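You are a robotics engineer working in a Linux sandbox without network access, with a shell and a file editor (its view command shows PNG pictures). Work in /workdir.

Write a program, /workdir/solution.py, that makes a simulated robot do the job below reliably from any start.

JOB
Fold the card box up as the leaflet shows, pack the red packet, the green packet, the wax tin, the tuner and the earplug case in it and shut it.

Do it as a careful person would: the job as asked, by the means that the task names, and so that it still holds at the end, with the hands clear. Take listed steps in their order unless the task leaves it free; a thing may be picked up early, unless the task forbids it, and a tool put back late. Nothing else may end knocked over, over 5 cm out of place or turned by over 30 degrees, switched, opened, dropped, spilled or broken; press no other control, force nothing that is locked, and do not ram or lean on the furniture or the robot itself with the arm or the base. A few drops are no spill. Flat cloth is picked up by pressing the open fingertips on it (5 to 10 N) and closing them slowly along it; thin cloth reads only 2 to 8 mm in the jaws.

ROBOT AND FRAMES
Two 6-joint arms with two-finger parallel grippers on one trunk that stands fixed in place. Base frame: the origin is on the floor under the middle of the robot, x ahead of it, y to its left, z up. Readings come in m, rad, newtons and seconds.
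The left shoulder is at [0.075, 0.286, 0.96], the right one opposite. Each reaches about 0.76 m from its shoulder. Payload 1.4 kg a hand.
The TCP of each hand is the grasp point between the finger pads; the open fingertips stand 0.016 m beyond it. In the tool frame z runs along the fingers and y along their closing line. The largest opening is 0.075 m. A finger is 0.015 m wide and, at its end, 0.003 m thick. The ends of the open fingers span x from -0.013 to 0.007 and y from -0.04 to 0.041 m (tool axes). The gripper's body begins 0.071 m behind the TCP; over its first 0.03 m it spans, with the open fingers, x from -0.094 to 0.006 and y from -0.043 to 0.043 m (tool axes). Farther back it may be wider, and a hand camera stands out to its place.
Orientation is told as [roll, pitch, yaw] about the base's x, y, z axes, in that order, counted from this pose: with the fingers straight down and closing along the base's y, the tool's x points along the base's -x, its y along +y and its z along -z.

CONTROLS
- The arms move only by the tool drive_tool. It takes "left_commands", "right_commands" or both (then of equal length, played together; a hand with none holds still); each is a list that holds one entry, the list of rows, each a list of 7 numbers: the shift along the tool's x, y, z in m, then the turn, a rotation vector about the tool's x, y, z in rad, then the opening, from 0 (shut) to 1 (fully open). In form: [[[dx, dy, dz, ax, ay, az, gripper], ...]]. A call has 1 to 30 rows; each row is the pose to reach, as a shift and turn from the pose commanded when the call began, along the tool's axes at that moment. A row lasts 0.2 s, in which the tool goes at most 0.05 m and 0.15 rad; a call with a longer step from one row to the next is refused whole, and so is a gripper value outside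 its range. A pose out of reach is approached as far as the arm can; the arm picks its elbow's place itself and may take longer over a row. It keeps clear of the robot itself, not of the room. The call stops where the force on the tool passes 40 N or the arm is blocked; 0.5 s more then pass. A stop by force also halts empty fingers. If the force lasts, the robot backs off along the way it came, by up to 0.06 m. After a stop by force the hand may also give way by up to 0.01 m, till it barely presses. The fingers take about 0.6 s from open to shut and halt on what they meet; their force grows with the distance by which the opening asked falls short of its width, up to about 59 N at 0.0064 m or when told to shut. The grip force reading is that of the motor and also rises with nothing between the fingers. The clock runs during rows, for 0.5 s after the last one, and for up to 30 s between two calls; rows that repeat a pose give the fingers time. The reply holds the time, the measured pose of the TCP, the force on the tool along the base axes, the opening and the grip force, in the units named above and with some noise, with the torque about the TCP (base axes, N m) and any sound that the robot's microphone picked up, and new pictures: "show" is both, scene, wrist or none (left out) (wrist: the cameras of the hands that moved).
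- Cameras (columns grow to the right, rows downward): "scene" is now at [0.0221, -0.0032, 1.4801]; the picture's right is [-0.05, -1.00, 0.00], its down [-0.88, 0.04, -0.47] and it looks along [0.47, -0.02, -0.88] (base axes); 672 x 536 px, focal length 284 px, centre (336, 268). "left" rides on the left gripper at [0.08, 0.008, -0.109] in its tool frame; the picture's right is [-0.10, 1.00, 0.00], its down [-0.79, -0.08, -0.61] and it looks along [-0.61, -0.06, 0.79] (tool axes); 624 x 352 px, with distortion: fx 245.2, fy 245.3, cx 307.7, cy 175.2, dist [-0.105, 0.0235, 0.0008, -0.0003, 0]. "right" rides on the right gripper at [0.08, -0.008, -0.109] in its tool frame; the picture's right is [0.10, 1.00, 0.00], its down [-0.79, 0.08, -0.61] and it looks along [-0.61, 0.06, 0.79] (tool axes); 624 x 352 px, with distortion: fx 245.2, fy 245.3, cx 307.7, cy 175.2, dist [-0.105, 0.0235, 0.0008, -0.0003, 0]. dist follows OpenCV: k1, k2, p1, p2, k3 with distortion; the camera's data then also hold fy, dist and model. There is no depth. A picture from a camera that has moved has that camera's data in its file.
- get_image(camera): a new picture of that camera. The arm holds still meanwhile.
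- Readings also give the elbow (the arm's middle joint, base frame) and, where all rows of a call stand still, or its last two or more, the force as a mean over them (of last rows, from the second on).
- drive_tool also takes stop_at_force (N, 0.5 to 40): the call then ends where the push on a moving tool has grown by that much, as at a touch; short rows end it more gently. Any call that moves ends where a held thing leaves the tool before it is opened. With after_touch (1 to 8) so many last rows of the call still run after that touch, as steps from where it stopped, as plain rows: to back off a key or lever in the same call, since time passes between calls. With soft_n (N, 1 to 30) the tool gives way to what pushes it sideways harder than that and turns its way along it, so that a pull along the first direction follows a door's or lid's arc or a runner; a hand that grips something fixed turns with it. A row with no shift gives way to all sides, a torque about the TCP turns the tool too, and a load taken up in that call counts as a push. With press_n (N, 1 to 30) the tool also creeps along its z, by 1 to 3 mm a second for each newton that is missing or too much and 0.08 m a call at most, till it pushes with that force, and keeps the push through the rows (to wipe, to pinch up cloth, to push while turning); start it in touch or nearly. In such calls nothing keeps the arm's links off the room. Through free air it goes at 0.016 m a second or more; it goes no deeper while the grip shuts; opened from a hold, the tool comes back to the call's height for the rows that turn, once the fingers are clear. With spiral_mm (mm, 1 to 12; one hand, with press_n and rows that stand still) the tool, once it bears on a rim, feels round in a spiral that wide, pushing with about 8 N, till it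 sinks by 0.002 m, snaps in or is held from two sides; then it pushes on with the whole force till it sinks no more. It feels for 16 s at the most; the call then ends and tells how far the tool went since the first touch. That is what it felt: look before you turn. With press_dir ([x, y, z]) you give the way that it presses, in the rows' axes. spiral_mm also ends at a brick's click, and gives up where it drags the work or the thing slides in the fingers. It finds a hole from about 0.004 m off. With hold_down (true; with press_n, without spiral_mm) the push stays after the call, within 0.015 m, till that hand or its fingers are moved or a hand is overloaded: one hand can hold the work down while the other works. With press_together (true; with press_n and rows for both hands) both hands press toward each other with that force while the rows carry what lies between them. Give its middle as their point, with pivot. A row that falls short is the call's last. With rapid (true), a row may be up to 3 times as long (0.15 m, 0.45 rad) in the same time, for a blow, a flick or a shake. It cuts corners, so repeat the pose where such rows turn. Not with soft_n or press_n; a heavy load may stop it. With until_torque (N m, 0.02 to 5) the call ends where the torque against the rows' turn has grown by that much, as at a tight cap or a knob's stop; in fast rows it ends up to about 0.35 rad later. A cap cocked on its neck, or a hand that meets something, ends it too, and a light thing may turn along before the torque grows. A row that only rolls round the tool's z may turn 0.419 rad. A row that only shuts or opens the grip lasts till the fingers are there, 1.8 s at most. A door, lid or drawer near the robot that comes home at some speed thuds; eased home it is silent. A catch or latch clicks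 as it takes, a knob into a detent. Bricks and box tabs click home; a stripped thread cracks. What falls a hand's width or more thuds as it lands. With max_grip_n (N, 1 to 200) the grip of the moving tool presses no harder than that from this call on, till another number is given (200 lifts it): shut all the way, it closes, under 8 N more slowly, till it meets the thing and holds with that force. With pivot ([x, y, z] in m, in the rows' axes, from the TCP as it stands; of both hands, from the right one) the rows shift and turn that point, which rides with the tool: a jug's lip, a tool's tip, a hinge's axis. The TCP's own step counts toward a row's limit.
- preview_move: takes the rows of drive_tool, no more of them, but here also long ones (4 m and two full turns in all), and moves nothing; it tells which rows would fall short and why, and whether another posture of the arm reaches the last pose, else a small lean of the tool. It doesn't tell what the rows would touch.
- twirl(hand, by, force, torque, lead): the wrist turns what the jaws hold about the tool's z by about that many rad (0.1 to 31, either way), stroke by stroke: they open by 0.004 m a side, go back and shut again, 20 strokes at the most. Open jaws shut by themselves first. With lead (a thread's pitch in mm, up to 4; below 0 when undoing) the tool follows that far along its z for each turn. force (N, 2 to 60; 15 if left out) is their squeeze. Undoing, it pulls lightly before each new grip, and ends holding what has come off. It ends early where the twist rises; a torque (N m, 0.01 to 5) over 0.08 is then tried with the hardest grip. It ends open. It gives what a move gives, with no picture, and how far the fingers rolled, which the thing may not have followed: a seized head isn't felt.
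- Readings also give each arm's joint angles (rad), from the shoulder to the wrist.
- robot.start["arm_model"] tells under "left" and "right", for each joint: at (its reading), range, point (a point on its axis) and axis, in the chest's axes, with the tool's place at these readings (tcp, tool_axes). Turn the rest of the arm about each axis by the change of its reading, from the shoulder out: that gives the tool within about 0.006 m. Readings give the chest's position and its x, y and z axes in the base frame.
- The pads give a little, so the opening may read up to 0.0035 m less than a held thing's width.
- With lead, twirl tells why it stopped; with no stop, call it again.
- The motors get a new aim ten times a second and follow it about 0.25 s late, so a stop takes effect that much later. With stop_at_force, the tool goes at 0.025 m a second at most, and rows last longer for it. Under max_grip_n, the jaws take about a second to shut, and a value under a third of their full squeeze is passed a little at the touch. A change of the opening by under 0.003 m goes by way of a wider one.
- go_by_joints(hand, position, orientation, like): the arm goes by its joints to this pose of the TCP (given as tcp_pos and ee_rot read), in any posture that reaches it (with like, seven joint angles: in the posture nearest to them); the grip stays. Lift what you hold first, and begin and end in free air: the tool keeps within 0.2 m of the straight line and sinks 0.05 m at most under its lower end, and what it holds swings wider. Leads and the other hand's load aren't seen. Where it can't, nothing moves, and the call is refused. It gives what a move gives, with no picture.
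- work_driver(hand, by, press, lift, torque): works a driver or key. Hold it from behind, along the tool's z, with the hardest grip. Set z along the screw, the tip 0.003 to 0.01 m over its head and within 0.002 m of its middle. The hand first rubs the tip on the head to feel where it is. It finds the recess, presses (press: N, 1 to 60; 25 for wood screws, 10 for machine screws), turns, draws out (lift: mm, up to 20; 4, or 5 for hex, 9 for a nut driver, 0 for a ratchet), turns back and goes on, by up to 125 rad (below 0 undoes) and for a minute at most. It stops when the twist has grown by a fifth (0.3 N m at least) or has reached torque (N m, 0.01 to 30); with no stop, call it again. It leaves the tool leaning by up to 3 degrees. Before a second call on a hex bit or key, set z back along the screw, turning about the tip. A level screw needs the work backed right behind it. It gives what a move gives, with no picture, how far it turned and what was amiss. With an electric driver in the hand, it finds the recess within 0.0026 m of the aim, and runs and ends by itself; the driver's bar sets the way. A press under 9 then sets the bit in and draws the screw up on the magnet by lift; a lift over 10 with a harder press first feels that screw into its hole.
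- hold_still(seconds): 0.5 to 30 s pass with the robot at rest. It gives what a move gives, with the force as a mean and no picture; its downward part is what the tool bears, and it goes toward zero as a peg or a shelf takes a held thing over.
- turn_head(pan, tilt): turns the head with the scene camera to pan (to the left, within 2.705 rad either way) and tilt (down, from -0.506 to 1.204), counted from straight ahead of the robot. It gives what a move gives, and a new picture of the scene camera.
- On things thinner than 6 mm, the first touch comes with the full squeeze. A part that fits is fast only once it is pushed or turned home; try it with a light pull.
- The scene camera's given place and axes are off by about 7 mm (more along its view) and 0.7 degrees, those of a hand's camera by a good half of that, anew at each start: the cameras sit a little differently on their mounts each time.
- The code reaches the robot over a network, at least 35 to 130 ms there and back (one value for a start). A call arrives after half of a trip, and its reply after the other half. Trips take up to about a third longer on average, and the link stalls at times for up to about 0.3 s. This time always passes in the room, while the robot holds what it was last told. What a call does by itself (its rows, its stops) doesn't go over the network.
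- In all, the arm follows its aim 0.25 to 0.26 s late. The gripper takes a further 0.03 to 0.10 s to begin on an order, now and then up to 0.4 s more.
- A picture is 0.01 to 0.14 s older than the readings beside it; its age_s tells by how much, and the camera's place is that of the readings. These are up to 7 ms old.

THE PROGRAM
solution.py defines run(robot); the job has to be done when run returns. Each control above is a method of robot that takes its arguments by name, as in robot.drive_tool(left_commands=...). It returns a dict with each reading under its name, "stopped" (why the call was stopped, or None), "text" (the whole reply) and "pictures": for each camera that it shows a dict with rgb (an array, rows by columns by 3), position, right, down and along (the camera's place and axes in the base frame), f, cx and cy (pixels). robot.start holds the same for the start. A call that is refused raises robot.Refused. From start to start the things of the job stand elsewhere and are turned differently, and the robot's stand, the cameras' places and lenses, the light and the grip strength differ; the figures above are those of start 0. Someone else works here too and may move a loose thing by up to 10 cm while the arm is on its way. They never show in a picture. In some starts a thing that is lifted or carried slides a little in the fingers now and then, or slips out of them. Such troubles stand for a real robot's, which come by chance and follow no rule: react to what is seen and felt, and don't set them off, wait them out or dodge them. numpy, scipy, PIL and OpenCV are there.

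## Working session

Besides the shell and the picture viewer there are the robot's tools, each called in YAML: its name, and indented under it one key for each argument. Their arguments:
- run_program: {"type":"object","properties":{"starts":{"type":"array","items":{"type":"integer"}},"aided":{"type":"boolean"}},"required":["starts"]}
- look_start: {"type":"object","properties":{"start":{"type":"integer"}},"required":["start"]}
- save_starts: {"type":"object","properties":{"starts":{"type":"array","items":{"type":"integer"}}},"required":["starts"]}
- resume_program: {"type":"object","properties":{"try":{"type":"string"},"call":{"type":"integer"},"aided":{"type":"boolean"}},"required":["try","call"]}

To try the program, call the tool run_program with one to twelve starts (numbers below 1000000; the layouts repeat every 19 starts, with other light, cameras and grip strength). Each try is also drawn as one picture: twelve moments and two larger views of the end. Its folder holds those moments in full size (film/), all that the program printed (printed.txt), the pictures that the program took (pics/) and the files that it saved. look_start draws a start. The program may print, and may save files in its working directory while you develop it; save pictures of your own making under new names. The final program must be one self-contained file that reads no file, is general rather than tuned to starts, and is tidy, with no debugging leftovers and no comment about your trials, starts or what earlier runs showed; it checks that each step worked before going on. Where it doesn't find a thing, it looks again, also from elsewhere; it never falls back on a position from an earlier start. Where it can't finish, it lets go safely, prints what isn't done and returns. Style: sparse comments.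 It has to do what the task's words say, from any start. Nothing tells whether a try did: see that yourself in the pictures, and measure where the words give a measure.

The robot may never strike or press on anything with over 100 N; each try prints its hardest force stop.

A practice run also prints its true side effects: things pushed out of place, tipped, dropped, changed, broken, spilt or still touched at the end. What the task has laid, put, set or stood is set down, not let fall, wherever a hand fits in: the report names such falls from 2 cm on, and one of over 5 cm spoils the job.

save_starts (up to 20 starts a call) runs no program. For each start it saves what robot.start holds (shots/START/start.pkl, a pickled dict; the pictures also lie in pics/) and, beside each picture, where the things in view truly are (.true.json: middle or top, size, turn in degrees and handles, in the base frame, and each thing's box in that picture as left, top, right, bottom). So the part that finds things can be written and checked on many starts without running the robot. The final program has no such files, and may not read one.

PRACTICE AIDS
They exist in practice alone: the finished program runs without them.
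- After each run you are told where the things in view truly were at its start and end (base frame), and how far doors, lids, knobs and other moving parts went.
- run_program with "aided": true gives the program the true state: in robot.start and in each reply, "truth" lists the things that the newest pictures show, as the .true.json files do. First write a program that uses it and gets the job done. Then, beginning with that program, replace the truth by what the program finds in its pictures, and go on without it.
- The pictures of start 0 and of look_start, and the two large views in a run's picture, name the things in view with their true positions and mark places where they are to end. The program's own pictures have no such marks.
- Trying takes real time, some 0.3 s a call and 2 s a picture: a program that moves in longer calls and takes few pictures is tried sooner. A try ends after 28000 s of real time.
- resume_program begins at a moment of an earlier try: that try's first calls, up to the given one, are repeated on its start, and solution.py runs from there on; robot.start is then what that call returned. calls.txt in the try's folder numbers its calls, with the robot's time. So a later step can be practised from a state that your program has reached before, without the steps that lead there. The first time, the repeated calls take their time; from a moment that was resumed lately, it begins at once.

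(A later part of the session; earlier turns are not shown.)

View /workdir/view/ends.png

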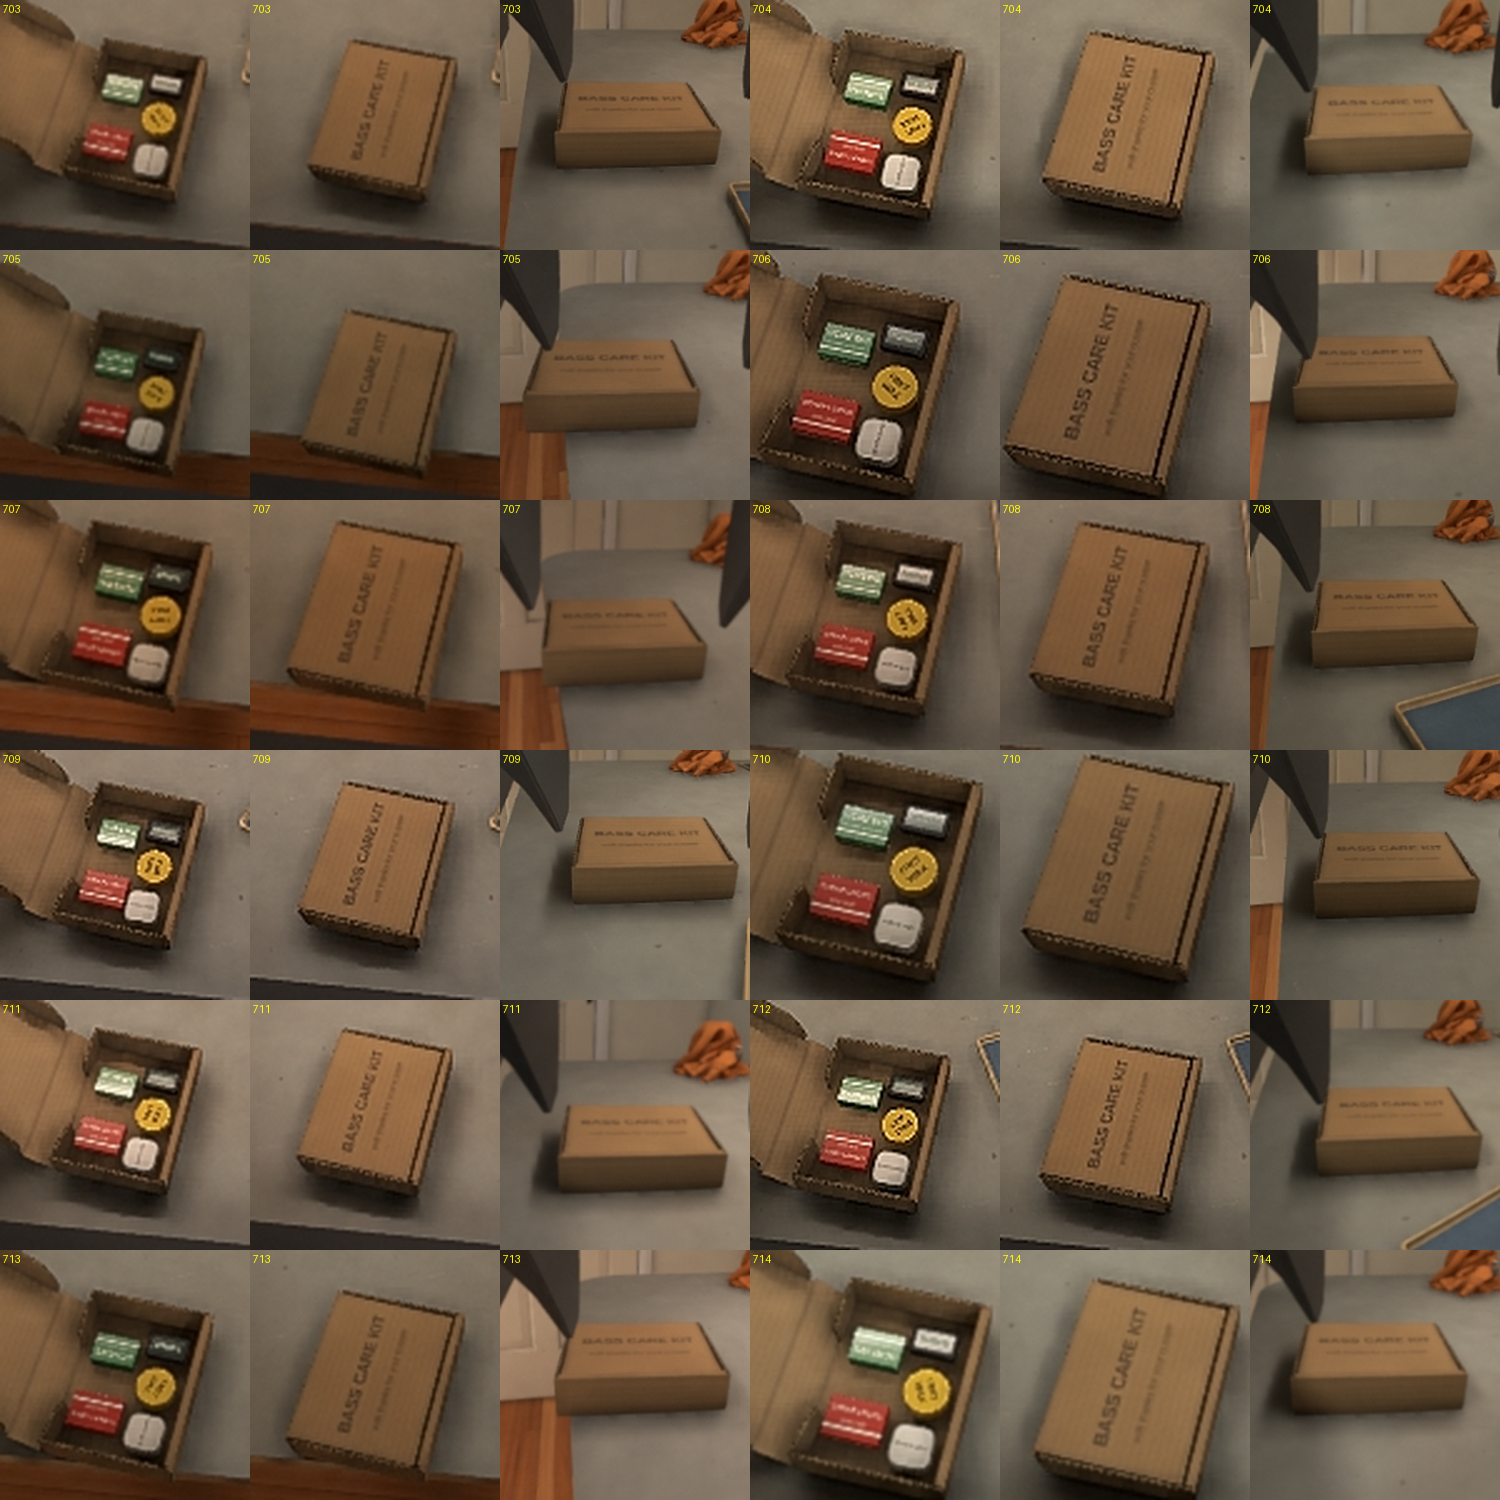

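View /workdir/view/m.png

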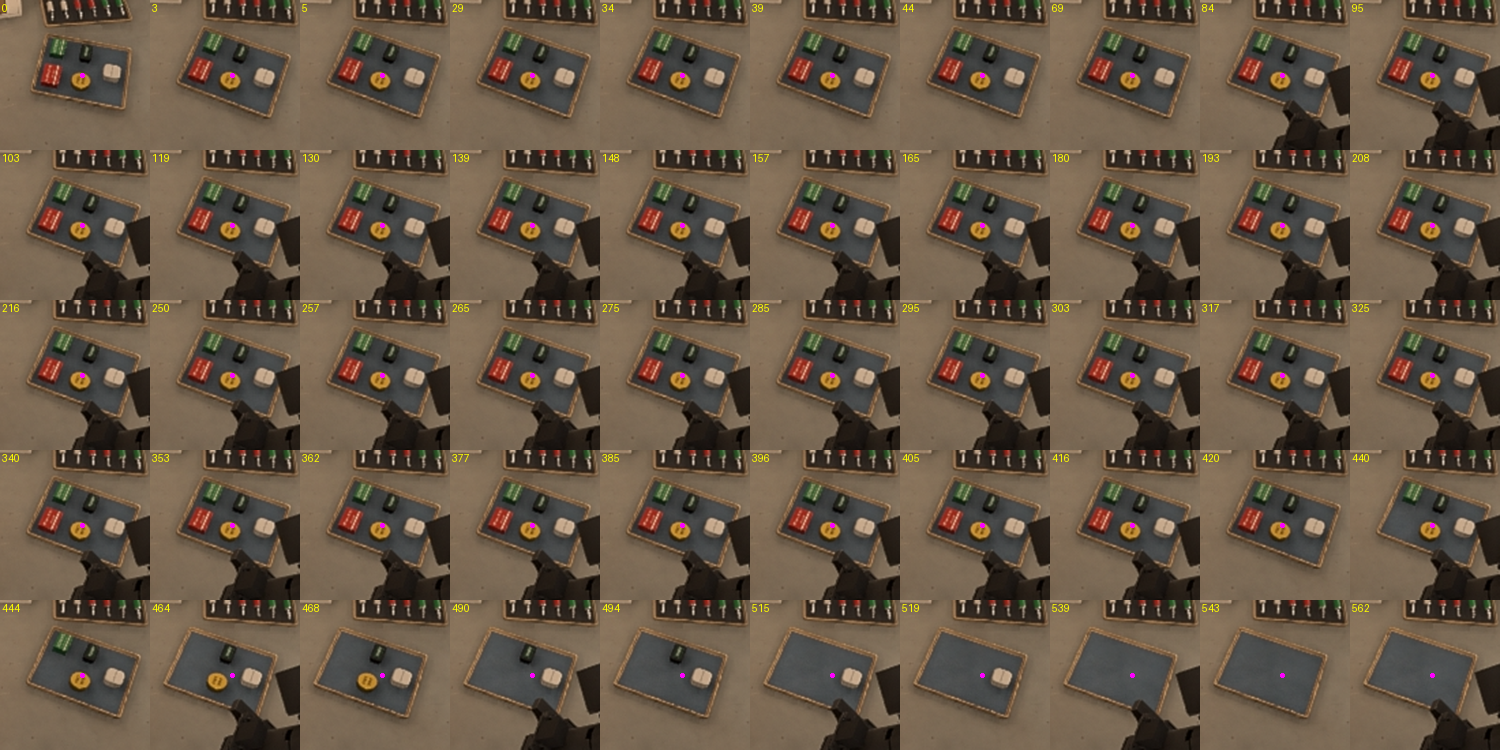

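```bash
cd /workdir && cmp solution.py good/v7.py && echo same && wc solution.py && ls runs | tail -15 && cat src/p8_main.py
```

```text
same
 1824 11709 93530 solution.py
129_start615
130_start615
131_start615
132_start703
132_start704
132_start705
132_start706
132_start707
132_start708
132_start709
132_start710
132_start711
132_start712
132_start713
132_start714


def plainly_seen(things):
    return [thing for thing in things if thing and thing.score > 1.15]


class Job(Folder):
    """The whole job: folding, packing and shutting."""

    def __init__(self, robot):
        super().__init__(robot)
        self.goods, self.grey, self.taken, self.packed = {}, {}, set(), set()
        self.spare = 0.0

    def prepare(self):
        self.find_flat()
        self.learn_arm('left')
        self.lay_blank()
        self.learn_arm('right')

    def seek(self, camera, things, reach):
        view = self.hands.picture(camera)
        if camera not in self.grey:
            self.grey[camera] = table_colour(view)
        known = {} if camera == 'scene' else dict(self.goods)
        for thing in things:
            likely = [find_tray(view) if camera == 'scene' else thing.place] + [self.box.place] * (thing.name in self.taken)
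            occupied = [other.place for other in plainly_seen(known.values()) if other.name != thing.name]
            known[thing.name] = find_thing(view, self.grey[camera], thing, reach, likely, occupied)
        return [known[thing.name] for thing in things]

    def record(self, name, thing):
        """A thing counts as packed at its own place in the box, or after many attempts anywhere in it."""
        self.goods[name] = thing
        self.packed.discard(name)
        if thing and name in self.taken and thing.lies_in(self.box):
            if thing.lies_near(slot(self.box, name)) and thing.clears_lid(self.box, self.spare) or self.further[name] > 4:
                self.packed.add(name)

    def find_goods(self):
        """Find the goods with the head's camera; the right hand's camera looks round for any that it misses."""
        self.hands.park('right', aside=True)
        for name, thing in zip(GOODS, self.seek('scene', [Thing(name, (0.48, -0.12), 0) for name in GOODS], vec(0.28, 0.42))):
            # Packed things lie in the walls' shade, so a faint sighting does not count for those.
            if name not in self.packed or plainly_seen([thing]) or thing and thing.score > 0.9 and thing.lies_near(self.goods[name]):
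                self.record(name, thing)
        for place in (self.box.at(0, -30, 0), (0.45, -0.08), (0.52, -0.3), (0.35, -0.2)):
            missing = [Thing(name, place, 0) for name in GOODS if not self.goods[name]]
            if missing:
                note('missing', [thing.name for thing in missing])
                with contextlib.suppress(Trouble):
                    self.hands.travel('right', raised(missing[0].grip(self.right.bearing(place), 25, OPENING), 0.12), 0.14, wait=2)
                    for thing in filter(None, self.seek('right', missing, 0.17)):
                        self.record(thing.name, thing)

    def approach(self, name):
        """Bring the right hand over a thing, following it with that hand's camera; returns the plan for it."""
        hands, thing = self.hands, self.goods[name]
        others, beside = [other for other in self.goods.values() if other not in (None, thing)], []
        for looks in range(5):
            if thing is None or looks and thing.score < 1.1 - 0.1 * self.further[name]:
                raise Trouble('it is not to be seen')
            p, R, _ = hands.aim('right')
            grip, path, put = plan_packing(self.right, self.box, thing, others + plainly_seen(beside), R[:, 1] * looks)
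            note(' ', name[:5], thing.score, thing.place[:2] * 1e3, thing.yaw, PLAN)
            above = opened(raised(grip, 0.055), OPENING)
            if np.linalg.norm(above[0] - p) < 0.025 and np.linalg.norm(rotvec(R.T @ above[1])) < 0.6:
                return grip, path, put
            hands.travel('right', above, wait=2)
            seen, *beside = self.seek('right', [thing, *(other for other in others if other.name not in self.packed)], 0.12)
            # The front wall may hide a thing in the box from this camera.
            if plainly_seen([seen]) or not thing.lies_in(self.box):
                thing = seen
        raise Trouble('it does not stay in one place')

    def pack(self, name):
        """Take one thing with the right hand and set it down in the box."""
        self.further[name] += 1
        hands, (grip, path, put) = self.hands, self.approach(name)
        hands.go('right', raised(grip, 0.05))
        hands.settle('right', raised(grip, 0.02), 0.002)
        hands.go('right', opened(hands.settle('right', grip, 0.002), 0), max_grip_n=25, wait=6)
        note('  grip', hands.gap('right') * 1e3, hands.squeeze('right'), (hands.pose('right')[0] - grip[0]) * 1e3)
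        width = hands.gap('right')
        if width < 0.012 or self.further[name] < 4 and abs(width - put[2] + 0.008) > 0.005:
            raise Trouble('it is not between the fingers')
        self.taken.add(name)
        hands.settle('right', path[0], 0.004, carrying=True)
        hands.go('right', *path[1:], speed=0.07, wait=1, carrying=True)
        hands.settle('right', opened(raised(put, 0.021), 0), 0.002, carrying=True)
        down = hands.settle('right', opened(raised(put, -0.001), 0), 0.003, carrying=True)
        note('  put', hands.gap('right') * 1e3, (hands.pose('right')[0] - put[0]) * 1e3)
        if hands.gap('right') < width - 0.008:
            raise Trouble('it slipped out of the fingers')
        laid = Thing(name, slot(self.box, name).place + hands.pose('right')[0] - put[0], self.box['yaw'])
        hands.go('right', opened(down, put[2]), wait=4)
        hands.go('right', raised(put, 0.02), raised(put, 0.06), speed=0.08)
        self.look({})
        self.record(name, laid)
        self.find_goods()

    def recover(self):
        super().recover()
        if self.goods and not self.working:
            self.find_goods()

    def fill(self):
        self.find_goods()
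        for name in [*GOODS] * 3:
            self.achieve(f'packing the {name}', [], lambda: name in self.packed, lambda: self.pack(name))

    def work_lid(self):
        """Shut the lid, or open one that has stuck and see that nothing lies in its way."""
        if self.box.closure < 150:
            return self.shut()
        if self.box['flap'] < 72:
            self.free_lid()
        else:
            self.spare = 0.003
            self.unwedge_lid()
        if self.box.closure < 150:
            self.fill()

    def close(self):
        self.achieve('shutting the lid', ['back', 'lid', 'flap'], lambda: self.box.closure > 174, self.work_lid, 8)


def run(robot):
    job = Job(robot)
    stages = {'laying out the blank': job.prepare, 'folding the box up': job.fold_up, 'packing': job.fill, 'shutting': job.close}
    try:
        for name, stage in list(stages.items()):
            stage()
            del stages[name]
        print('The box is folded, packed and shut.')
    except Exception as reason:
        job.hands.withdraw()
        print(f"Gave up at: {reason}. Not done: {', '.join(stages)}.")
```

```bash
cd /workdir && cat src/p7_goods.py && sed -n 438,470p runs/132_start707/calls.txt | cut -c1-220
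```

```text
# length and width of each thing to pack, and its place in the box (mm)
GOODS = {'red packet': ((56, 40), (-41, 30)), 'green packet': ((50, 34), (35, 33)), 'wax tin': ((44, 44), (1, -27)),
         'tuner': ((48, 30), (53, -25)), 'earplug case': ((40, 40), (-54, -29))}
TALL, FOOT = 0.019, TABLE + 0.004


class Thing:
    """One of the goods, lying flat."""

    def __init__(self, name, place, yaw, score=0.0):
        self.name, self.place, self.yaw, self.score = name, vec(*place[:2], FOOT), yaw, score
        self.size, self.round = vec(*GOODS[name][0]) / 1000, name == 'wax tin'

    def outline(self, height=TALL):
        a = np.linspace(0, 2 * np.pi, 32, endpoint=False)
        ring = np.c_[np.cos(a), np.sin(a)]
        ring /= np.linalg.norm(ring, 2 if self.round else 10, axis=1, keepdims=True)
        return self.place + height * UP + (ring * self.size / 2) @ rz(self.yaw)[:, :2].T

    def grip(self, heading, lean, gap):
        R = rz(heading) @ ry(-lean) @ DOWN
        return self.place + (0.0045 + 0.0001 * lean) * UP - FINGERTIP * R[:, 2], R, gap

    def lies_near(self, other):
        return np.linalg.norm(self.place - other.place) < 0.018

    def lies_in(self, box):
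        return (np.abs((self.place - box.at(0, 0, 0)) @ rz(box['yaw']))[:2] < [0.085, 0.065]).all()

    def clears_lid(self, box, spare):
        """Whether it lies inside of where the lid's flap and wings come down."""
        return (np.abs((self.outline() - box.at(0, 8, 0)) @ rz(box['yaw']))[:, :2] + spare < [0.086, 0.0655]).all()


def slot(box, name):
    return Thing(name, box.at(*GOODS[name][1], 0), box['yaw'])


def table_colour(view):
    grid = np.mgrid[0.3:0.7:0.01, -0.5:0.5:0.01, TABLE:TABLE + 1].reshape(3, -1).T
    pixels = view.project(grid)
    return np.median(sample(view.rgb, pixels)[view.sees(pixels)], 0)


def likeness(view, grey, name):
    """How much of a thing's colour each pixel has, and the levels that may part it from its surroundings."""
    r, g, b = np.moveaxis(np.log((view.rgb + 10) / (grey + 10)), 2, 0)
    return {'red packet': (r - g - np.maximum(0, g - b), (0.05, 0.2, 0.35)),
            'green packet': (g - r + np.minimum(0.15, g - b) + np.minimum(0, g + 0.45) / 2, (0.05, 0.15, 0.3)),
            'wax tin': (g - b - np.maximum(0, np.abs(r - g - 0.12) - 0.08), (0.3, 0.45, 0.6)),
            'tuner': (-np.maximum(r, b) - 4 * np.maximum(0, r - b - 0.1), np.arange(0.25, 1.1, 0.1)),
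            'earplug case': (np.minimum(r, b) - np.abs(r - g) - np.maximum(0, r - b), (-0.3, -0.15, 0, 0.15, 0.3))}[name]


def find_tray(view):
    low = vec(0.2, -0.6)
    blue = cv2.blur(view.plan(np.where(view.hidden > 0, -0.1, -view.brown), low, (0.8, 0.3), 0.01, TABLE), (15, 15))
    return low + 0.01 * vec(*cv2.minMaxLoc(blue)[3][::-1])


def stencils(eye, thing, step, half):
    """Weights for a plan view: for the thing's colour, against that colour round it, and for its edges."""
    masks = np.zeros((2, 2 * half + 1, 2 * half + 1), np.float32)
    for mask, heights in zip(masks, ([TALL], [TALL, 0])):
        rays = np.vstack([thing.outline(height) for height in heights]) - eye
        corners = (eye + rays * (FOOT + TALL - eye[2]) / rays[:, 2:] - thing.place)[:, 1::-1]
        cv2.fillConvexPoly(mask, cv2.convexHull(np.int32((corners / step + half) * 16)), 1, shift=4)
    ring = cv2.dilate(masks[1], np.ones((13, 13))) - masks[1]
    v, u = np.gradient(cv2.GaussianBlur(masks.sum(0), (0, 0), 0.9))
    slope = np.hypot(u, v) + 1e-9
    if thing.name == 'tuner':
        # Its display may glare, so its rim and sides count most.
        masks[0] -= 0.8 * (cv2.distanceTransform(np.uint8(masks[0]), cv2.DIST_L2, 3) * step > 0.005)
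    return masks[0] / masks[0].sum() - 1.5 * ring / ring.sum(), np.dstack([u * u - v * v, 2 * u * v]) / slope[..., None] / slope.sum()


def match_thing(view, colour, levels, thing, reach, step, turn, by_edges):
    """For each place within reach of a thing: that place, how well the thing fits there, and at which yaw."""
    half, yaws, scores = int(0.066 / step), np.arange(0, 1 if thing.round else 180, turn), []
    low = thing.place[:2] - reach - half * step
    plan, shade = (view.plan(image, low, 2 * thing.place[:2] - low, step, FOOT + TALL) for image in (colour, view.shade))
    field = edge_field(shade) * np.isfinite(plan)[..., None]
    plans = [np.float32(np.nan_to_num(np.clip(0.5 + 6 * (plan - level), 0, 1), nan=0.4)) for level in levels]
    for yaw in yaws:
        area, edges = stencils(view.eye, Thing(thing.name, thing.place, yaw), step, half)
        scores.append(np.max([cv2.matchTemplate(plan, area, cv2.TM_CCORR) for plan in plans], 0)
                      + by_edges * cv2.matchTemplate(field, edges, cv2.TM_CCORR))
    return low + step * (np.moveaxis(np.indices(scores[0].shape), 0, -1) + half), np.max(scores, 0), yaws[np.argmax(scores, 0)]


def nearest(places, spots):
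    return np.min([np.linalg.norm(places - spot[:2], axis=-1) for spot in (vec(9, 9), *spots)], 0)


def find_thing(view, grey, thing, reach, likely, occupied=()):
    """Seek a thing by colour and shape within reach of its place, first of all near the likely spots."""
    colour, levels = likeness(view, grey, thing.name)
    colour[view.hidden > 0] = colour[[0, -1]] = colour[:, [0, -1]] = np.nan
    places, scores, _ = match_thing(view, colour, levels, thing, reach, 0.003, 20, 0.7)
    handicap = np.interp(nearest(places, likely), (0.09, 0.35), (0, 0.35))
    scores, found = (scores - handicap) * (nearest(places, occupied) > 0.022), []
    while len(found) < 4 and scores.max() > 0.3:
        rough = np.unravel_index(scores.argmax(), scores.shape)
        near, fits, yaws = match_thing(view, colour, levels, Thing(thing.name, places[rough], 0), 0.026, 0.001, 4, 2)
        fits *= nearest(near, occupied) > 0.022
        fine = np.unravel_index(fits.argmax(), fits.shape)
        found.append(Thing(thing.name, near[fine], yaws[fine], fits[fine] - handicap[rough]))
        scores[(np.linalg.norm(places - places[rough], axis=2) < 0.035) | (scores < scores[rough] - 0.35)] = 0
    return max((thing for thing in found if thing.score > 0.6), key=lambda thing: thing.score, default=None)


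def clearance(arm, pose, tops):
    """How far a hand that comes down to a pose stays from things with these top edges."""
    p, R, gap = pose
    fingers = np.array([[x, s * (gap / 2 + 0.003 + 0.2 * up), FINGERTIP - up] for up in np.arange(0, 0.062, 0.005)
                        for x in np.linspace(0.006, -0.007 - 0.85 * up, 4) for s in (1, -1)])
    parts = np.vstack([np.c_[fingers @ R.T + p, np.zeros(len(fingers))], arm.spheres(*pose)[[2, 4, 6, 9, 11, 13, 17]]])
    off = parts[:, None, :3] - tops
    off[..., 2] = np.maximum(0, off[..., 2])
    return (np.linalg.norm(off, axis=2).min(1) - parts[:, 3]).min()


def box_tops(box):
    frames = ((box.frame(name), e[:, :3]) for name, e in EDGES.items())
    points = np.vstack([points @ R.T + p for (p, R), points in frames])
    return points[points[:, 2] > TABLE + 0.025]


def carrying_path(arm, box, thing, goal, pick, put):
    """Hand poses from one grip to the other, low over the table and just over the box's walls."""
    ends = [vec(*at.place[:2], wrap(heading - arm.bearing(at.place)), lean) for at, (heading, lean) in ((thing, pick), (goal, put))]
    path = []
    for t in np.linspace(0, 1, 13):
        x, y, turn, lean = ends[0] + t * (ends[1] - ends[0])
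        at = Thing(thing.name, (x + max(0, 0.38 - x) * np.sin(np.pi * t) * min(1, abs(ends[1][1] - ends[0][1]) / 0.2), y), 0)
        outside = (np.abs((at.place - box.at(0, 0, 0)) @ rz(box['yaw']))[:2] - [0.093, 0.073]).max()
        path.append(raised(at.grip(arm.bearing(at.place) + turn, lean, 0), np.interp(outside, (0.06, 0.1), (0.063, 0.036))))
    return path


def plan_packing(arm, box, thing, others, closing):
    """Choose a grip, with its closing line near the given one if any, a carrying path and the pose to let go in."""
    goal, spare = slot(box, thing.name), 0.01 if thing.lies_in(box) else 0.016
    tops = np.vstack([box_tops(box), *(other.outline() for other in others)])

    @functools.cache
    def merit(at, turn, lean, gap):
        pose = at.grip(at.yaw + turn, lean, gap)
        ease = min(arm.ease(pose), arm.ease(raised(pose, 0.06)))
        return -9 if ease < 0 else min(ease, clearance(arm, pose, tops) / 0.005)
    options = []
    for turn, to, lean, less in itertools.product(range(0, 360, 30 if thing.round else 90), (0, 90), range(0, 51, 5), range(0, 21, 5)):
        width = thing.size[int(turn % 180 == 0)]
        if less <= lean:
            merits = merit(thing, turn, lean, width + spare), merit(goal, to, lean - less, width + 0.007)
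            cost = 0.003 * lean + 0.02 * less + 30 * (width - thing.size[1]) + 0.3 * (to == 0)
            options.append((min(merits) + 0.2 * max(merits) - cost + 0.2 * rz(thing.yaw + turn)[:, 1] @ closing,
                            width, (thing.yaw + turn, lean), (goal.yaw + to, lean - less)))
    for score, width, pick, put in sorted(options, reverse=True)[:40]:
        path = [thing.grip(*pick, width + spare), *carrying_path(arm, box, thing, goal, pick, put), goal.grip(*put, width + 0.007)]
        if min(map(arm.ease, path)) > 0:
            PLAN[:] = [round(float(score), 2), float(width), *np.round([wrap(pick[0] - arm.bearing(thing.place)), pick[1], *put]).tolist()]  #DEV
            return path[0], path[1:-1], path[-1]
    raise Trouble(f'the {thing.name} is out of reach')
438 1220.9 s drive_tool
439 1224.1 s drive_tool
440 1224.1 s get_image
441 1224.2 s get_image
442 1224.2 s get_image
443 1229.2 s drive_tool
444 1229.2 s get_image
445 1235.6 s drive_tool
446 1235.6 s get_image
447 1241.3 s drive_tool
448 1242.7 s drive_tool
449 1243.5 s drive_tool
450 1244.2 s drive_tool
451 1245.0 s drive_tool
452 1245.7 s drive_tool
453 1248.5 s drive_tool
454 1249.6 s drive_tool
455 1250.6 s drive_tool
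456 1257.1 s drive_tool
457 1259.3 s drive_tool
458 1260.4 s drive_tool
459 1261.2 s drive_tool
460 1262.1 s drive_tool
461 1263.9 s drive_tool
462 1265.4 s drive_tool
463 1268.6 s drive_tool
464 1268.6 s get_image
465 1268.7 s get_image
466 1268.8 s get_image
467 1273.9 s drive_tool
468 1273.9 s get_image
469 1280.6 s drive_tool
470 1280.7 s get_image
```

```bash
cd /workdir && cat runs/132_start707/printed.txt | tail -30; ls runs/132_start707 runs/132_start707/film; ls runs/132_start707/pics | tail -60 | head -40; cat stub.py; cat build.py
```

```text
The box is folded, packed and shut.
runs/132_start707:
calls.txt
film
film.png
pics
printed.txt
solution.py

runs/132_start707/film:
00_0s.png
01_81s.png
02_214s.png
03_465s.png
04_610s.png
05_785s.png
06_965s.png
07_1057s.png
08_1185s.png
09_1274s.png
10_1360s.png
11_1466s.png
460_left.json
460_left.png
462_scene.json
462_scene.png
464_right.json
464_right.png
482_scene.json
482_scene.png
483_right.json
483_right.png
484_left.json
484_left.png
486_scene.json
486_scene.png
488_right.json
488_right.png
506_scene.json
506_scene.png
507_right.json
507_right.png
508_left.json
508_left.png
510_scene.json
510_scene.png
512_right.json
512_right.png
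532_scene.json
532_scene.png
533_right.json
533_right.png
534_left.json
534_left.png
536_scene.json
536_scene.png
538_right.json
538_right.png
557_scene.json
557_scene.png
558_right.json
558_right.png
import sys, time
sys.path.insert(0,'/workdir')
import dev, exp
def run(robot):
    spy=dev.Spy(robot)
    try: exp.main(spy)
    except Exception as e: dev.note('ERR',dev.trace(e),repr(e))
    dev.note('END',spy.n,'calls',round(time.time()-dev.T0),'s wall',round(time.process_time()),'s cpu')
import glob,re,sys,ast
out=[]
for f in sorted(glob.glob('/workdir/src/p*.py')):
    out+=[l for l in open(f) if not re.match(r'\s*(note|mark)\(',l) and '#DEV' not in l]
s=''.join(out); ast.parse(s)
assert not re.search(r'\b(note|mark|trace)\(|PLAN\b|robot\.(true|news)',s)
open(sys.argv[1] if sys.argv[1:] else '/workdir/solution.py','w').write(s); print(len(out),'lines',max(map(len,out)))
```

```bash
cd /workdir && ls src && cat src/p2*.py | head -330
```

```text
p1_arm.py
p2_motion.py
p3_box.py
p4_vision.py
p4b_track.py
p5_moves.py
p5b_push.py
p6_job.py
p7_goods.py
p8_main.py


# place, heading and lean of a parked hand
WATCH = {'left': ((0.29, 0.43, 0.9), -58, 28), 'right': ((0.27, -0.16, 0.92), 70, 34)}
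ASIDE = {'left': ((0.25, 0.52, 0.95), 45, 0), 'right': ((0.3, -0.47, 0.93), -20, 0)}


class Hands:
    """Moves the hands to real poses; a pose is (TCP, tool axes, opening in m)."""

    def __init__(self, robot):
        self.robot = robot
        self.reply = robot.start
        self.arms = {h: Arm(h) for h in ('left', 'right')}
        self.sent = {h: self.reading(h) for h in self.arms}
        self.opening = {h: min(OPENING, self.gap(h)) for h in self.arms}
        self.lost, self.clicks, self.head = set(), 0, None
        self.headroom = dict.fromkeys(self.arms, 0.0)
        for h, arm in self.arms.items():
            view, (p, R) = View(robot.start['pictures'][h]), self.reading(h)
            arm.mount = R.T @ (view.eye - p), R.T @ view.axes

    def reading(self, h):
        return vec(*self.reply[h + '_tcp_pos']), Rotation.from_euler('xyz', self.reply[h + '_ee_rot']).as_matrix() @ DOWN

    def pose(self, h):
        return self.arms[h].real(*self.reading(h))

    def aim(self, h):
        return (*self.arms[h].real(*self.sent[h]), self.opening[h])

    def gap(self, h):
        return self.reply[h + '_finger_gap']

    def squeeze(self, h):
        return self.reply[h + '_gripper_force']

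    def rows(self, paths, speed, turn):
        rows = {h: [] for h in paths}
        last = {h: self.aim(h) for h in paths}
        for i in range(max(map(len, paths.values()))):
            goal = {h: path[min(i, len(path) - 1)] for h, path in paths.items()}
            spin = {h: rotvec(last[h][1].T @ goal[h][1]) for h in paths}
            time = max(max(np.linalg.norm(goal[h][0] - last[h][0]) / speed, np.linalg.norm(spin[h]) / turn) for h in paths)
            count = max(1, int(np.ceil(time / 0.2)))
            for h in paths:
                (p, R, gap), (q, _, to) = last[h], goal[h]
                rows[h] += [(p + (q - p) * t, R @ rotv(spin[h] * t), gap + (to - gap) * t)
                            for t in np.arange(1, count + 1) / count]
            last = goal
        return rows

    def move(self, paths, speed=0.2, turn=0.65, wait=0, anyhow=False, carrying=False, **options):
        """Drive the hands through their lists of poses."""
        rows = {h: part + part[-1:] * wait for h, part in self.rows(paths, speed, turn).items()}
        for h in rows:
            if not anyhow and min(self.arms[h].margin(p, R) for p, R, _ in rows[h]) < min(-0.01, self.arms[h].margin(*self.aim(h)[:2]) - 0.02):
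                note('unreachable', *[(i, len(rows[h]), p * 1e3, np.degrees(self.arms[h].joints(p, R)[0])) for i, (p, R, _) in enumerate(rows[h]) if self.arms[h].margin(p, R) < -0.01][:1])
                raise Trouble(f'the {h} hand cannot reach')
        for i in range(0, len(rows[h]), 30):
            stopped = self.drive({h: [(*self.arms[h].read(p, R), gap) for p, R, gap in part[i:i + 30]]
                                  for h, part in rows.items()}, options)
            if stopped and 'left the tool' in stopped and not carrying:
                row = re.search(r'in row (\d+)', self.reply['text'])
                done = min(i + (int(row[1]) if row else 30), len(rows[h]) - 1)
                return self.move({h: part[done:] for h, part in rows.items()}, 0.2, 0.65, **options)
            if stopped:
                raise Trouble(stopped)

    def drive(self, rows, options):
        commands = {}
        for h, part in rows.items():
            p0, R0 = self.sent[h]
            commands[h + '_commands'] = [[np.r_[R0.T @ (p - p0), rotvec(R0.T @ R), np.clip(gap / OPENING, 0, 1)].tolist()
                                          for p, R, gap in part]]
        try:
            self.reply = self.robot.drive_tool(**commands, **options)
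        except self.robot.Refused as refusal:
            raise Trouble(f'a move was refused: {refusal}')
        for h, part in rows.items():
            self.sent[h], self.opening[h] = part[-1][:2], part[-1][2]
        self.listen()
        stopped = 'a move fell short' if 'out of reach' in self.reply['text'] else self.reply['stopped']
        if stopped:
            self.sent = {h: self.reading(h) for h in self.arms}
            self.lost = set(self.arms)
        return stopped

    def listen(self):
        self.clicks += ''.join(re.findall(r'heard.*', self.reply['text'])).count('click')

    def hold(self, seconds):
        self.reply = {**self.reply, **self.robot.hold_still(seconds=seconds)}
        self.listen()

    def go(self, h, *poses, **options):
        return self.move({h: poses}, **options)

    def travel(self, h, pose, over=0.08, **options):
        """Go to a pose through free air, turning as the joints allow and keeping the TCP over a height."""
        arm, ends, over = self.arms[h], [], max(over, self.headroom[h])
        for p, R, gap in (self.aim(h), pose):
            rise = max(0, TABLE + over - p[2])
            while rise > 0 and arm.margin(p + rise * UP, R) < 0.02:
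                rise -= 0.01
            ends.append((p + max(0, rise) * UP, R, gap))
        a, b = (arm.joints(*arm.read(p, R))[0] for p, R, _ in ends)
        path = []
        for t in np.linspace(0, 1, int(np.abs(b - a).max() / 0.25) + 2)[1:-1]:
            p, R = arm.real(*arm.chain(a + (b - a) * t)[:2])
            dip = max(0, min(end[0][2] for end in ends) - p[2])
            path.append((p + dip * UP if arm.margin(p + dip * UP, R) > 0 else p, R, pose[2]))
        self.go(h, ends[0], *path, ends[1], pose, **options)

    def settle(self, h, pose, within=0.001, **options):
        """Go to a pose and take out what friction leaves, unless the hand rests on something; returns the pose commanded."""
        p, R, gap = pose
        self.go(h, pose, speed=0.1, **options)
        for _ in range(4):
            at, axes = self.pose(h)
            if np.linalg.norm(pose[0] - at) < within or at[2] > p[2] + 0.008:
                break
            p, R = p + 0.7 * (pose[0] - at), rotv(0.7 * rotvec(pose[1] @ axes.T)) @ R
            self.go(h, (p, R, gap), **options)
        return p, R, gap

    def park(self, h, aside=False):
        """Put a hand where its camera watches the work, or right out of the way."""
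        p, heading, lean = (ASIDE if aside else WATCH)[h]
        pose = vec(*p), rz(heading) @ ry(-lean) @ DOWN, OPENING
        if np.linalg.norm(self.aim(h)[0] - p) > 0.0005:
            self.travel(h, pose, 0.14)
        if h in self.lost:
            # After a stop only a move by joints makes the commanded pose known again.
            p, R = self.sent[h] = self.arms[h].read(*pose[:2])
            try:
                self.reply = {**self.reply, **self.robot.go_by_joints(
                    hand=h, position=p.tolist(), orientation=Rotation.from_matrix(R @ DOWN).as_euler('xyz').tolist())}
                self.lost.discard(h)
            except self.robot.Refused:
                self.sent[h] = self.reading(h)

    def withdraw(self):
        """Let go and get both hands clear, from wherever they are."""
        low = sorted((h for h in self.arms if np.linalg.norm(self.pose(h)[0] - WATCH[h][0]) > 0.03), reverse=True)
        for h in low:
            pose = *self.pose(h), np.clip(self.gap(h) + 0.01, 0.023, OPENING)
            for path in ([pose] * 4, [backed(pose, 0.04)], [raised(backed(pose, 0.04), 0.05)]):
                with contextlib.suppress(Trouble):
                    self.go(h, *path, speed=0.08, anyhow=True)
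        for h in ('right', 'left') * 2:
            with contextlib.suppress(Trouble):
                self.park(h)

    def camera(self, h, p, R):
        """Where a hand's camera really is at a read pose."""
        arm = self.arms[h]
        return arm.camera(*arm.real(p, R), arm.error)

    def picture(self, name):
        self.reply = {**self.reply, **self.robot.get_image(camera=name)}
        view = View(self.reply['pictures'][name])
        if name in self.arms:
            view.eye, view.axes = self.camera(name, *self.reading(name))
            view.hidden = view.hidden + self.arms[name].hidden
        elif self.head:
            view.eye, view.axes = self.head
        for h in self.arms.keys() - {name}:
            view.hide(self.arms[h].spheres(*self.pose(h), self.gap(h)))
        return view
```

```bash
cd /workdir && cat > solution.py <<'E'
def run(robot):
    print(robot.start['text'][:900])
    robot.get_image(camera='scene'); robot.get_image(camera='right'); robot.get_image(camera='left')
E
```

```text
(no output)
```

resume_program:
  try: "132_start707"
  call: 452

```text
start 707: the program ran to its end; ended at 1246 s after 3 calls; force stops 0; side effects: none; picture: runs/133_start707/film.png
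truly, at the start (base frame, m): card box middle [0.444, 0.169, 0.721], turned -102.0 degrees; red packet middle [0.593, -0.152, 0.734], turned -20.0 degrees; card box inside top [0.446, 0.169, 0.723], turned -102.0 degrees; green packet middle [0.677, -0.182, 0.734], turned -20.0 degrees; wax tin middle [0.568, -0.217, 0.734], turned -20.0 degrees; tuner middle [0.652, -0.247, 0.734], turned -20.0 degrees; earplug case middle [0.587, -0.296, 0.734], turned -20.0 degrees; card box right front ear middle [0.326, 0.077, 0.721], turned to -0.0 degrees (shut 90.0, open 0.0); card box front wall middle [0.352, 0.188, 0.721], turned to -0.0 degrees (shut 90.0, open 0.0); card box wall top middle [0.326, 0.193, 0.721], turned to -0.0 degrees (shut 90.0, open 0.0); card box right side middle [0.421, 0.057, 0.721], turned to 0.0 degrees (shut 90.0, open 0.0); card box inner wall middle [0.301, 0.198, 0.721], turned to 0.0 degrees (shut 90.0, open 0.0); card box right back ear middle [0.513, 0.038, 0.721], turned to 0.0 degrees (shut 90.0, open 0.0); card box left front ear middle [0.372, 0.3, 0.721], turned to -0.0 degrees (shut 90.0, open 0.0); card box back wall middle [0.536, 0.15, 0.721], turned to -0.0 degrees (shut 90.0, open 0.0); card box left side middle [0.467, 0.281, 0.721], turned to 0.0 degrees (shut 90.0, open 0.0)
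truly, at the end (base frame, m): card box middle [0.335, 0.126, 0.721], turned -6.0 degrees; red packet middle [0.297, 0.151, 0.732], turned 84.0 degrees; card box inside top [0.335, 0.128, 0.723], turned -6.0 degrees; green packet middle [0.677, -0.182, 0.734], turned -20.0 degrees; wax tin middle [0.568, -0.217, 0.734], turned -20.0 degrees; tuner middle [0.652, -0.247, 0.734], turned -20.0 degrees; earplug case middle [0.587, -0.296, 0.734], turned -20.0 degrees; goods tray middle [0.61, -0.232, 0.726], turned -20.0 degrees; card box lid flap middle [0.355, 0.327, 0.853], turned to 69.3 degrees (shut 90.0, open 0.0); white patch plug middle [0.816, -0.184, 0.732], turned -90.0 degrees; white patch plug middle [0.816, -0.222, 0.732], turned -90.0 degrees; card box left lid wing middle [0.263, 0.282, 0.808], turned to 90.2 degrees (shut 90.0, open 0.0); red patch plug middle [0.816, -0.26, 0.732], turned -90.0 degrees; red patch plug middle [0.816, -0.298, 0.732], turned -90.0 degrees; card box lid middle [0.351, 0.282, 0.793], turned to -0.3 degrees (shut 90.0, open 0.0); green patch plug middle [0.816, -0.336, 0.732], turned -90.0 degrees
truly, parts that move: card box right front ear turns from 90 (shut) to 0 (open) degrees: -0 at the start, -5.2 to 122.6 on the way, 89.6 at the end; card box front wall turns from 90 (shut) to 0 (open) degrees: -0 at the start, -0.2 to 93.7 on the way, 89.3 at the end; card box wall top turns from 90 (shut) to 0 (open) degrees: -0 at the start, -0 to 110.5 on the way, 90.4 at the end; card box right side turns from 90 (shut) to 0 (open) degrees: 0 at the start, -0.1 to 138.2 on the way, 89.2 at the end; card box inner wall turns from 90 (shut) to 0 (open) degrees: 0 at the start, 0 to 111.2 on the way, 88.7 at the end; card box right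 back ear turns from 90 (shut) to 0 (open) degrees: 0 at the start, -5.4 to 151 on the way, 89.7 at the end; card box left front ear turns from 90 (shut) to 0 (open) degrees: -0 at the start, -5.8 to 124 on the way, 89.6 at the end; card box back wall turns from 90 (shut) to 0 (open) degrees: -0 at the start, -1.9 to 90.5 on the way, 40.2 at the end
t: 1245.7
left_tcp_pos: [0.2725, 0.426, 0.9005]
left_ee_rot: [-0.007, -0.487, -0.991]
left_wrist_force: [-0.1, 0.1, 0.0]
left_wrist_torque: [-0.02, 0.02, 0.0]
left_finger_gap: 0.0748
left_gripper_force: 0.0
left_joint angles: [-0.693, -0.016, 0.0, 2.159, 1.066, 1.089, -1.702]
left_elbow: [0.0709, 0.3127, 1.2206]
right_tcp_pos: [0.6832, -0.1845, 0.7319]
right_ee_rot: [-0.059, -0.721, -0.288]
right_wrist_force: [-9.7, -2.6, 1.3]
right_wrist_torque: [0.03, -0.04, 0.01]
right_finger_gap: 0.05
right_gripper_force: 0.1
right_joint angles: [0.258, 1.435, 0.0, 0.576, 0.513, 1.974, 0.438]
right_elbow: [0.3308, -0.2271, 0.9951]
right joints allow a turn about the tool's z of: [1.571, -0.349]
chest position: [-0.0, 0.0001, 0.9603]
chest axes: [[1.0, 0.0, 0.0], [0.0, 1.0, 0.0], [0.0, 0.0, 1.0]]
head pan, tilt: [0.099, 1.1]
```

resume_program:
  try: "132_start707"
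  call: 455

```text
start 707: the program ran to its end; ended at 1251 s after 3 calls; force stops 0; side effects: spare screws is still touched; picture: runs/134_start707/film.png
truly, at the start (base frame, m): card box middle [0.444, 0.169, 0.721], turned -102.0 degrees; red packet middle [0.593, -0.152, 0.734], turned -20.0 degrees; card box inside top [0.446, 0.169, 0.723], turned -102.0 degrees; green packet middle [0.677, -0.182, 0.734], turned -20.0 degrees; wax tin middle [0.568, -0.217, 0.734], turned -20.0 degrees; tuner middle [0.652, -0.247, 0.734], turned -20.0 degrees; earplug case middle [0.587, -0.296, 0.734], turned -20.0 degrees; card box right front ear middle [0.326, 0.077, 0.721], turned to -0.0 degrees (shut 90.0, open 0.0); card box front wall middle [0.352, 0.188, 0.721], turned to -0.0 degrees (shut 90.0, open 0.0); card box wall top middle [0.326, 0.193, 0.721], turned to -0.0 degrees (shut 90.0, open 0.0); card box right side middle [0.421, 0.057, 0.721], turned to 0.0 degrees (shut 90.0, open 0.0); card box inner wall middle [0.301, 0.198, 0.721], turned to 0.0 degrees (shut 90.0, open 0.0); card box right back ear middle [0.513, 0.038, 0.721], turned to 0.0 degrees (shut 90.0, open 0.0); card box left front ear middle [0.372, 0.3, 0.721], turned to -0.0 degrees (shut 90.0, open 0.0); card box back wall middle [0.536, 0.15, 0.721], turned to -0.0 degrees (shut 90.0, open 0.0); card box left side middle [0.467, 0.281, 0.721], turned to 0.0 degrees (shut 90.0, open 0.0)
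truly, at the end (base frame, m): card box middle [0.335, 0.126, 0.721], turned -6.0 degrees; red packet middle [0.297, 0.151, 0.732], turned 84.0 degrees; card box inside top [0.335, 0.128, 0.723], turned -6.0 degrees; green packet middle [0.676, -0.182, 0.771], turned -20.0 degrees; wax tin middle [0.568, -0.217, 0.734], turned -20.0 degrees; tuner middle [0.652, -0.247, 0.734], turned -20.0 degrees; earplug case middle [0.587, -0.296, 0.734], turned -20.0 degrees; goods tray middle [0.61, -0.232, 0.726], turned -20.0 degrees; card box lid flap middle [0.355, 0.327, 0.853], turned to 69.3 degrees (shut 90.0, open 0.0); white patch plug middle [0.816, -0.184, 0.732], turned -90.0 degrees; white patch plug middle [0.816, -0.222, 0.732], turned -90.0 degrees; card box left lid wing middle [0.263, 0.282, 0.808], turned to 90.2 degrees (shut 90.0, open 0.0); red patch plug middle [0.816, -0.26, 0.732], turned -90.0 degrees; card box lid middle [0.351, 0.282, 0.793], turned to -0.3 degrees (shut 90.0, open 0.0); red patch plug middle [0.816, -0.298, 0.732], turned -90.0 degrees; green patch plug middle [0.816, -0.336, 0.732], turned -90.0 degrees
truly, parts that move: card box right front ear turns from 90 (shut) to 0 (open) degrees: -0 at the start, -0 to -0 on the way, -0 at the end; card box front wall turns from 90 (shut) to 0 (open) degrees: -0 at the start, -0 to -0 on the way, -0 at the end; card box wall top turns from 90 (shut) to 0 (open) degrees: -0 at the start, -0 to -0 on the way, -0 at the end; card box right side turns from 90 (shut) to 0 (open) degrees: 0 at the start, 0 to 0 on the way, 0 at the end; card box inner wall turns from 90 (shut) to 0 (open) degrees: 0 at the start, 0 to 0 on the way, 0 at the end; card box right back ear turns from 90 (shut)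 to 0 (open) degrees: 0 at the start, 0 to 0 on the way, 0 at the end; card box left front ear turns from 90 (shut) to 0 (open) degrees: -0 at the start, -0 to -0 on the way, -0 at the end; card box back wall turns from 90 (shut) to 0 (open) degrees: -0 at the start, -0 to -0 on the way, -0 at the end
t: 1250.6
left_tcp_pos: [0.2725, 0.426, 0.9005]
left_ee_rot: [-0.007, -0.487, -0.99]
left_wrist_force: [-0.1, 0.1, -0.1]
left_wrist_torque: [-0.02, 0.02, 0.0]
left_finger_gap: 0.0748
left_gripper_force: 0.0
left_joint angles: [-0.693, -0.016, 0.0, 2.159, 1.066, 1.089, -1.702]
left_elbow: [0.0709, 0.3127, 1.2206]
right_tcp_pos: [0.683, -0.1835, 0.7683]
right_ee_rot: [-0.063, -0.716, -0.281]
right_wrist_force: [-6.4, -1.7, 0.2]
right_wrist_torque: [0.09, 0.03, 0.02]
right_finger_gap: 0.0334
right_gripper_force: 21.0
right_joint angles: [0.26, 1.382, 0.0, 0.534, 0.614, 1.974, 0.436]
right_elbow: [0.3288, -0.2271, 1.0081]
right joints allow a turn about the tool's z of: [1.571, -0.349]
chest position: [-0.0, 0.0001, 0.9603]
chest axes: [[1.0, 0.0, 0.0], [0.0, 1.0, 0.0], [0.0, 0.0, 1.0]]
head pan, tilt: [0.099, 1.1]
```

```bash
cd /workdir && cp solution.py peek.py && cp good/v7.py solution.py && ls runs | tail -3
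```

```text
132_start714
133_start707
134_start707
```

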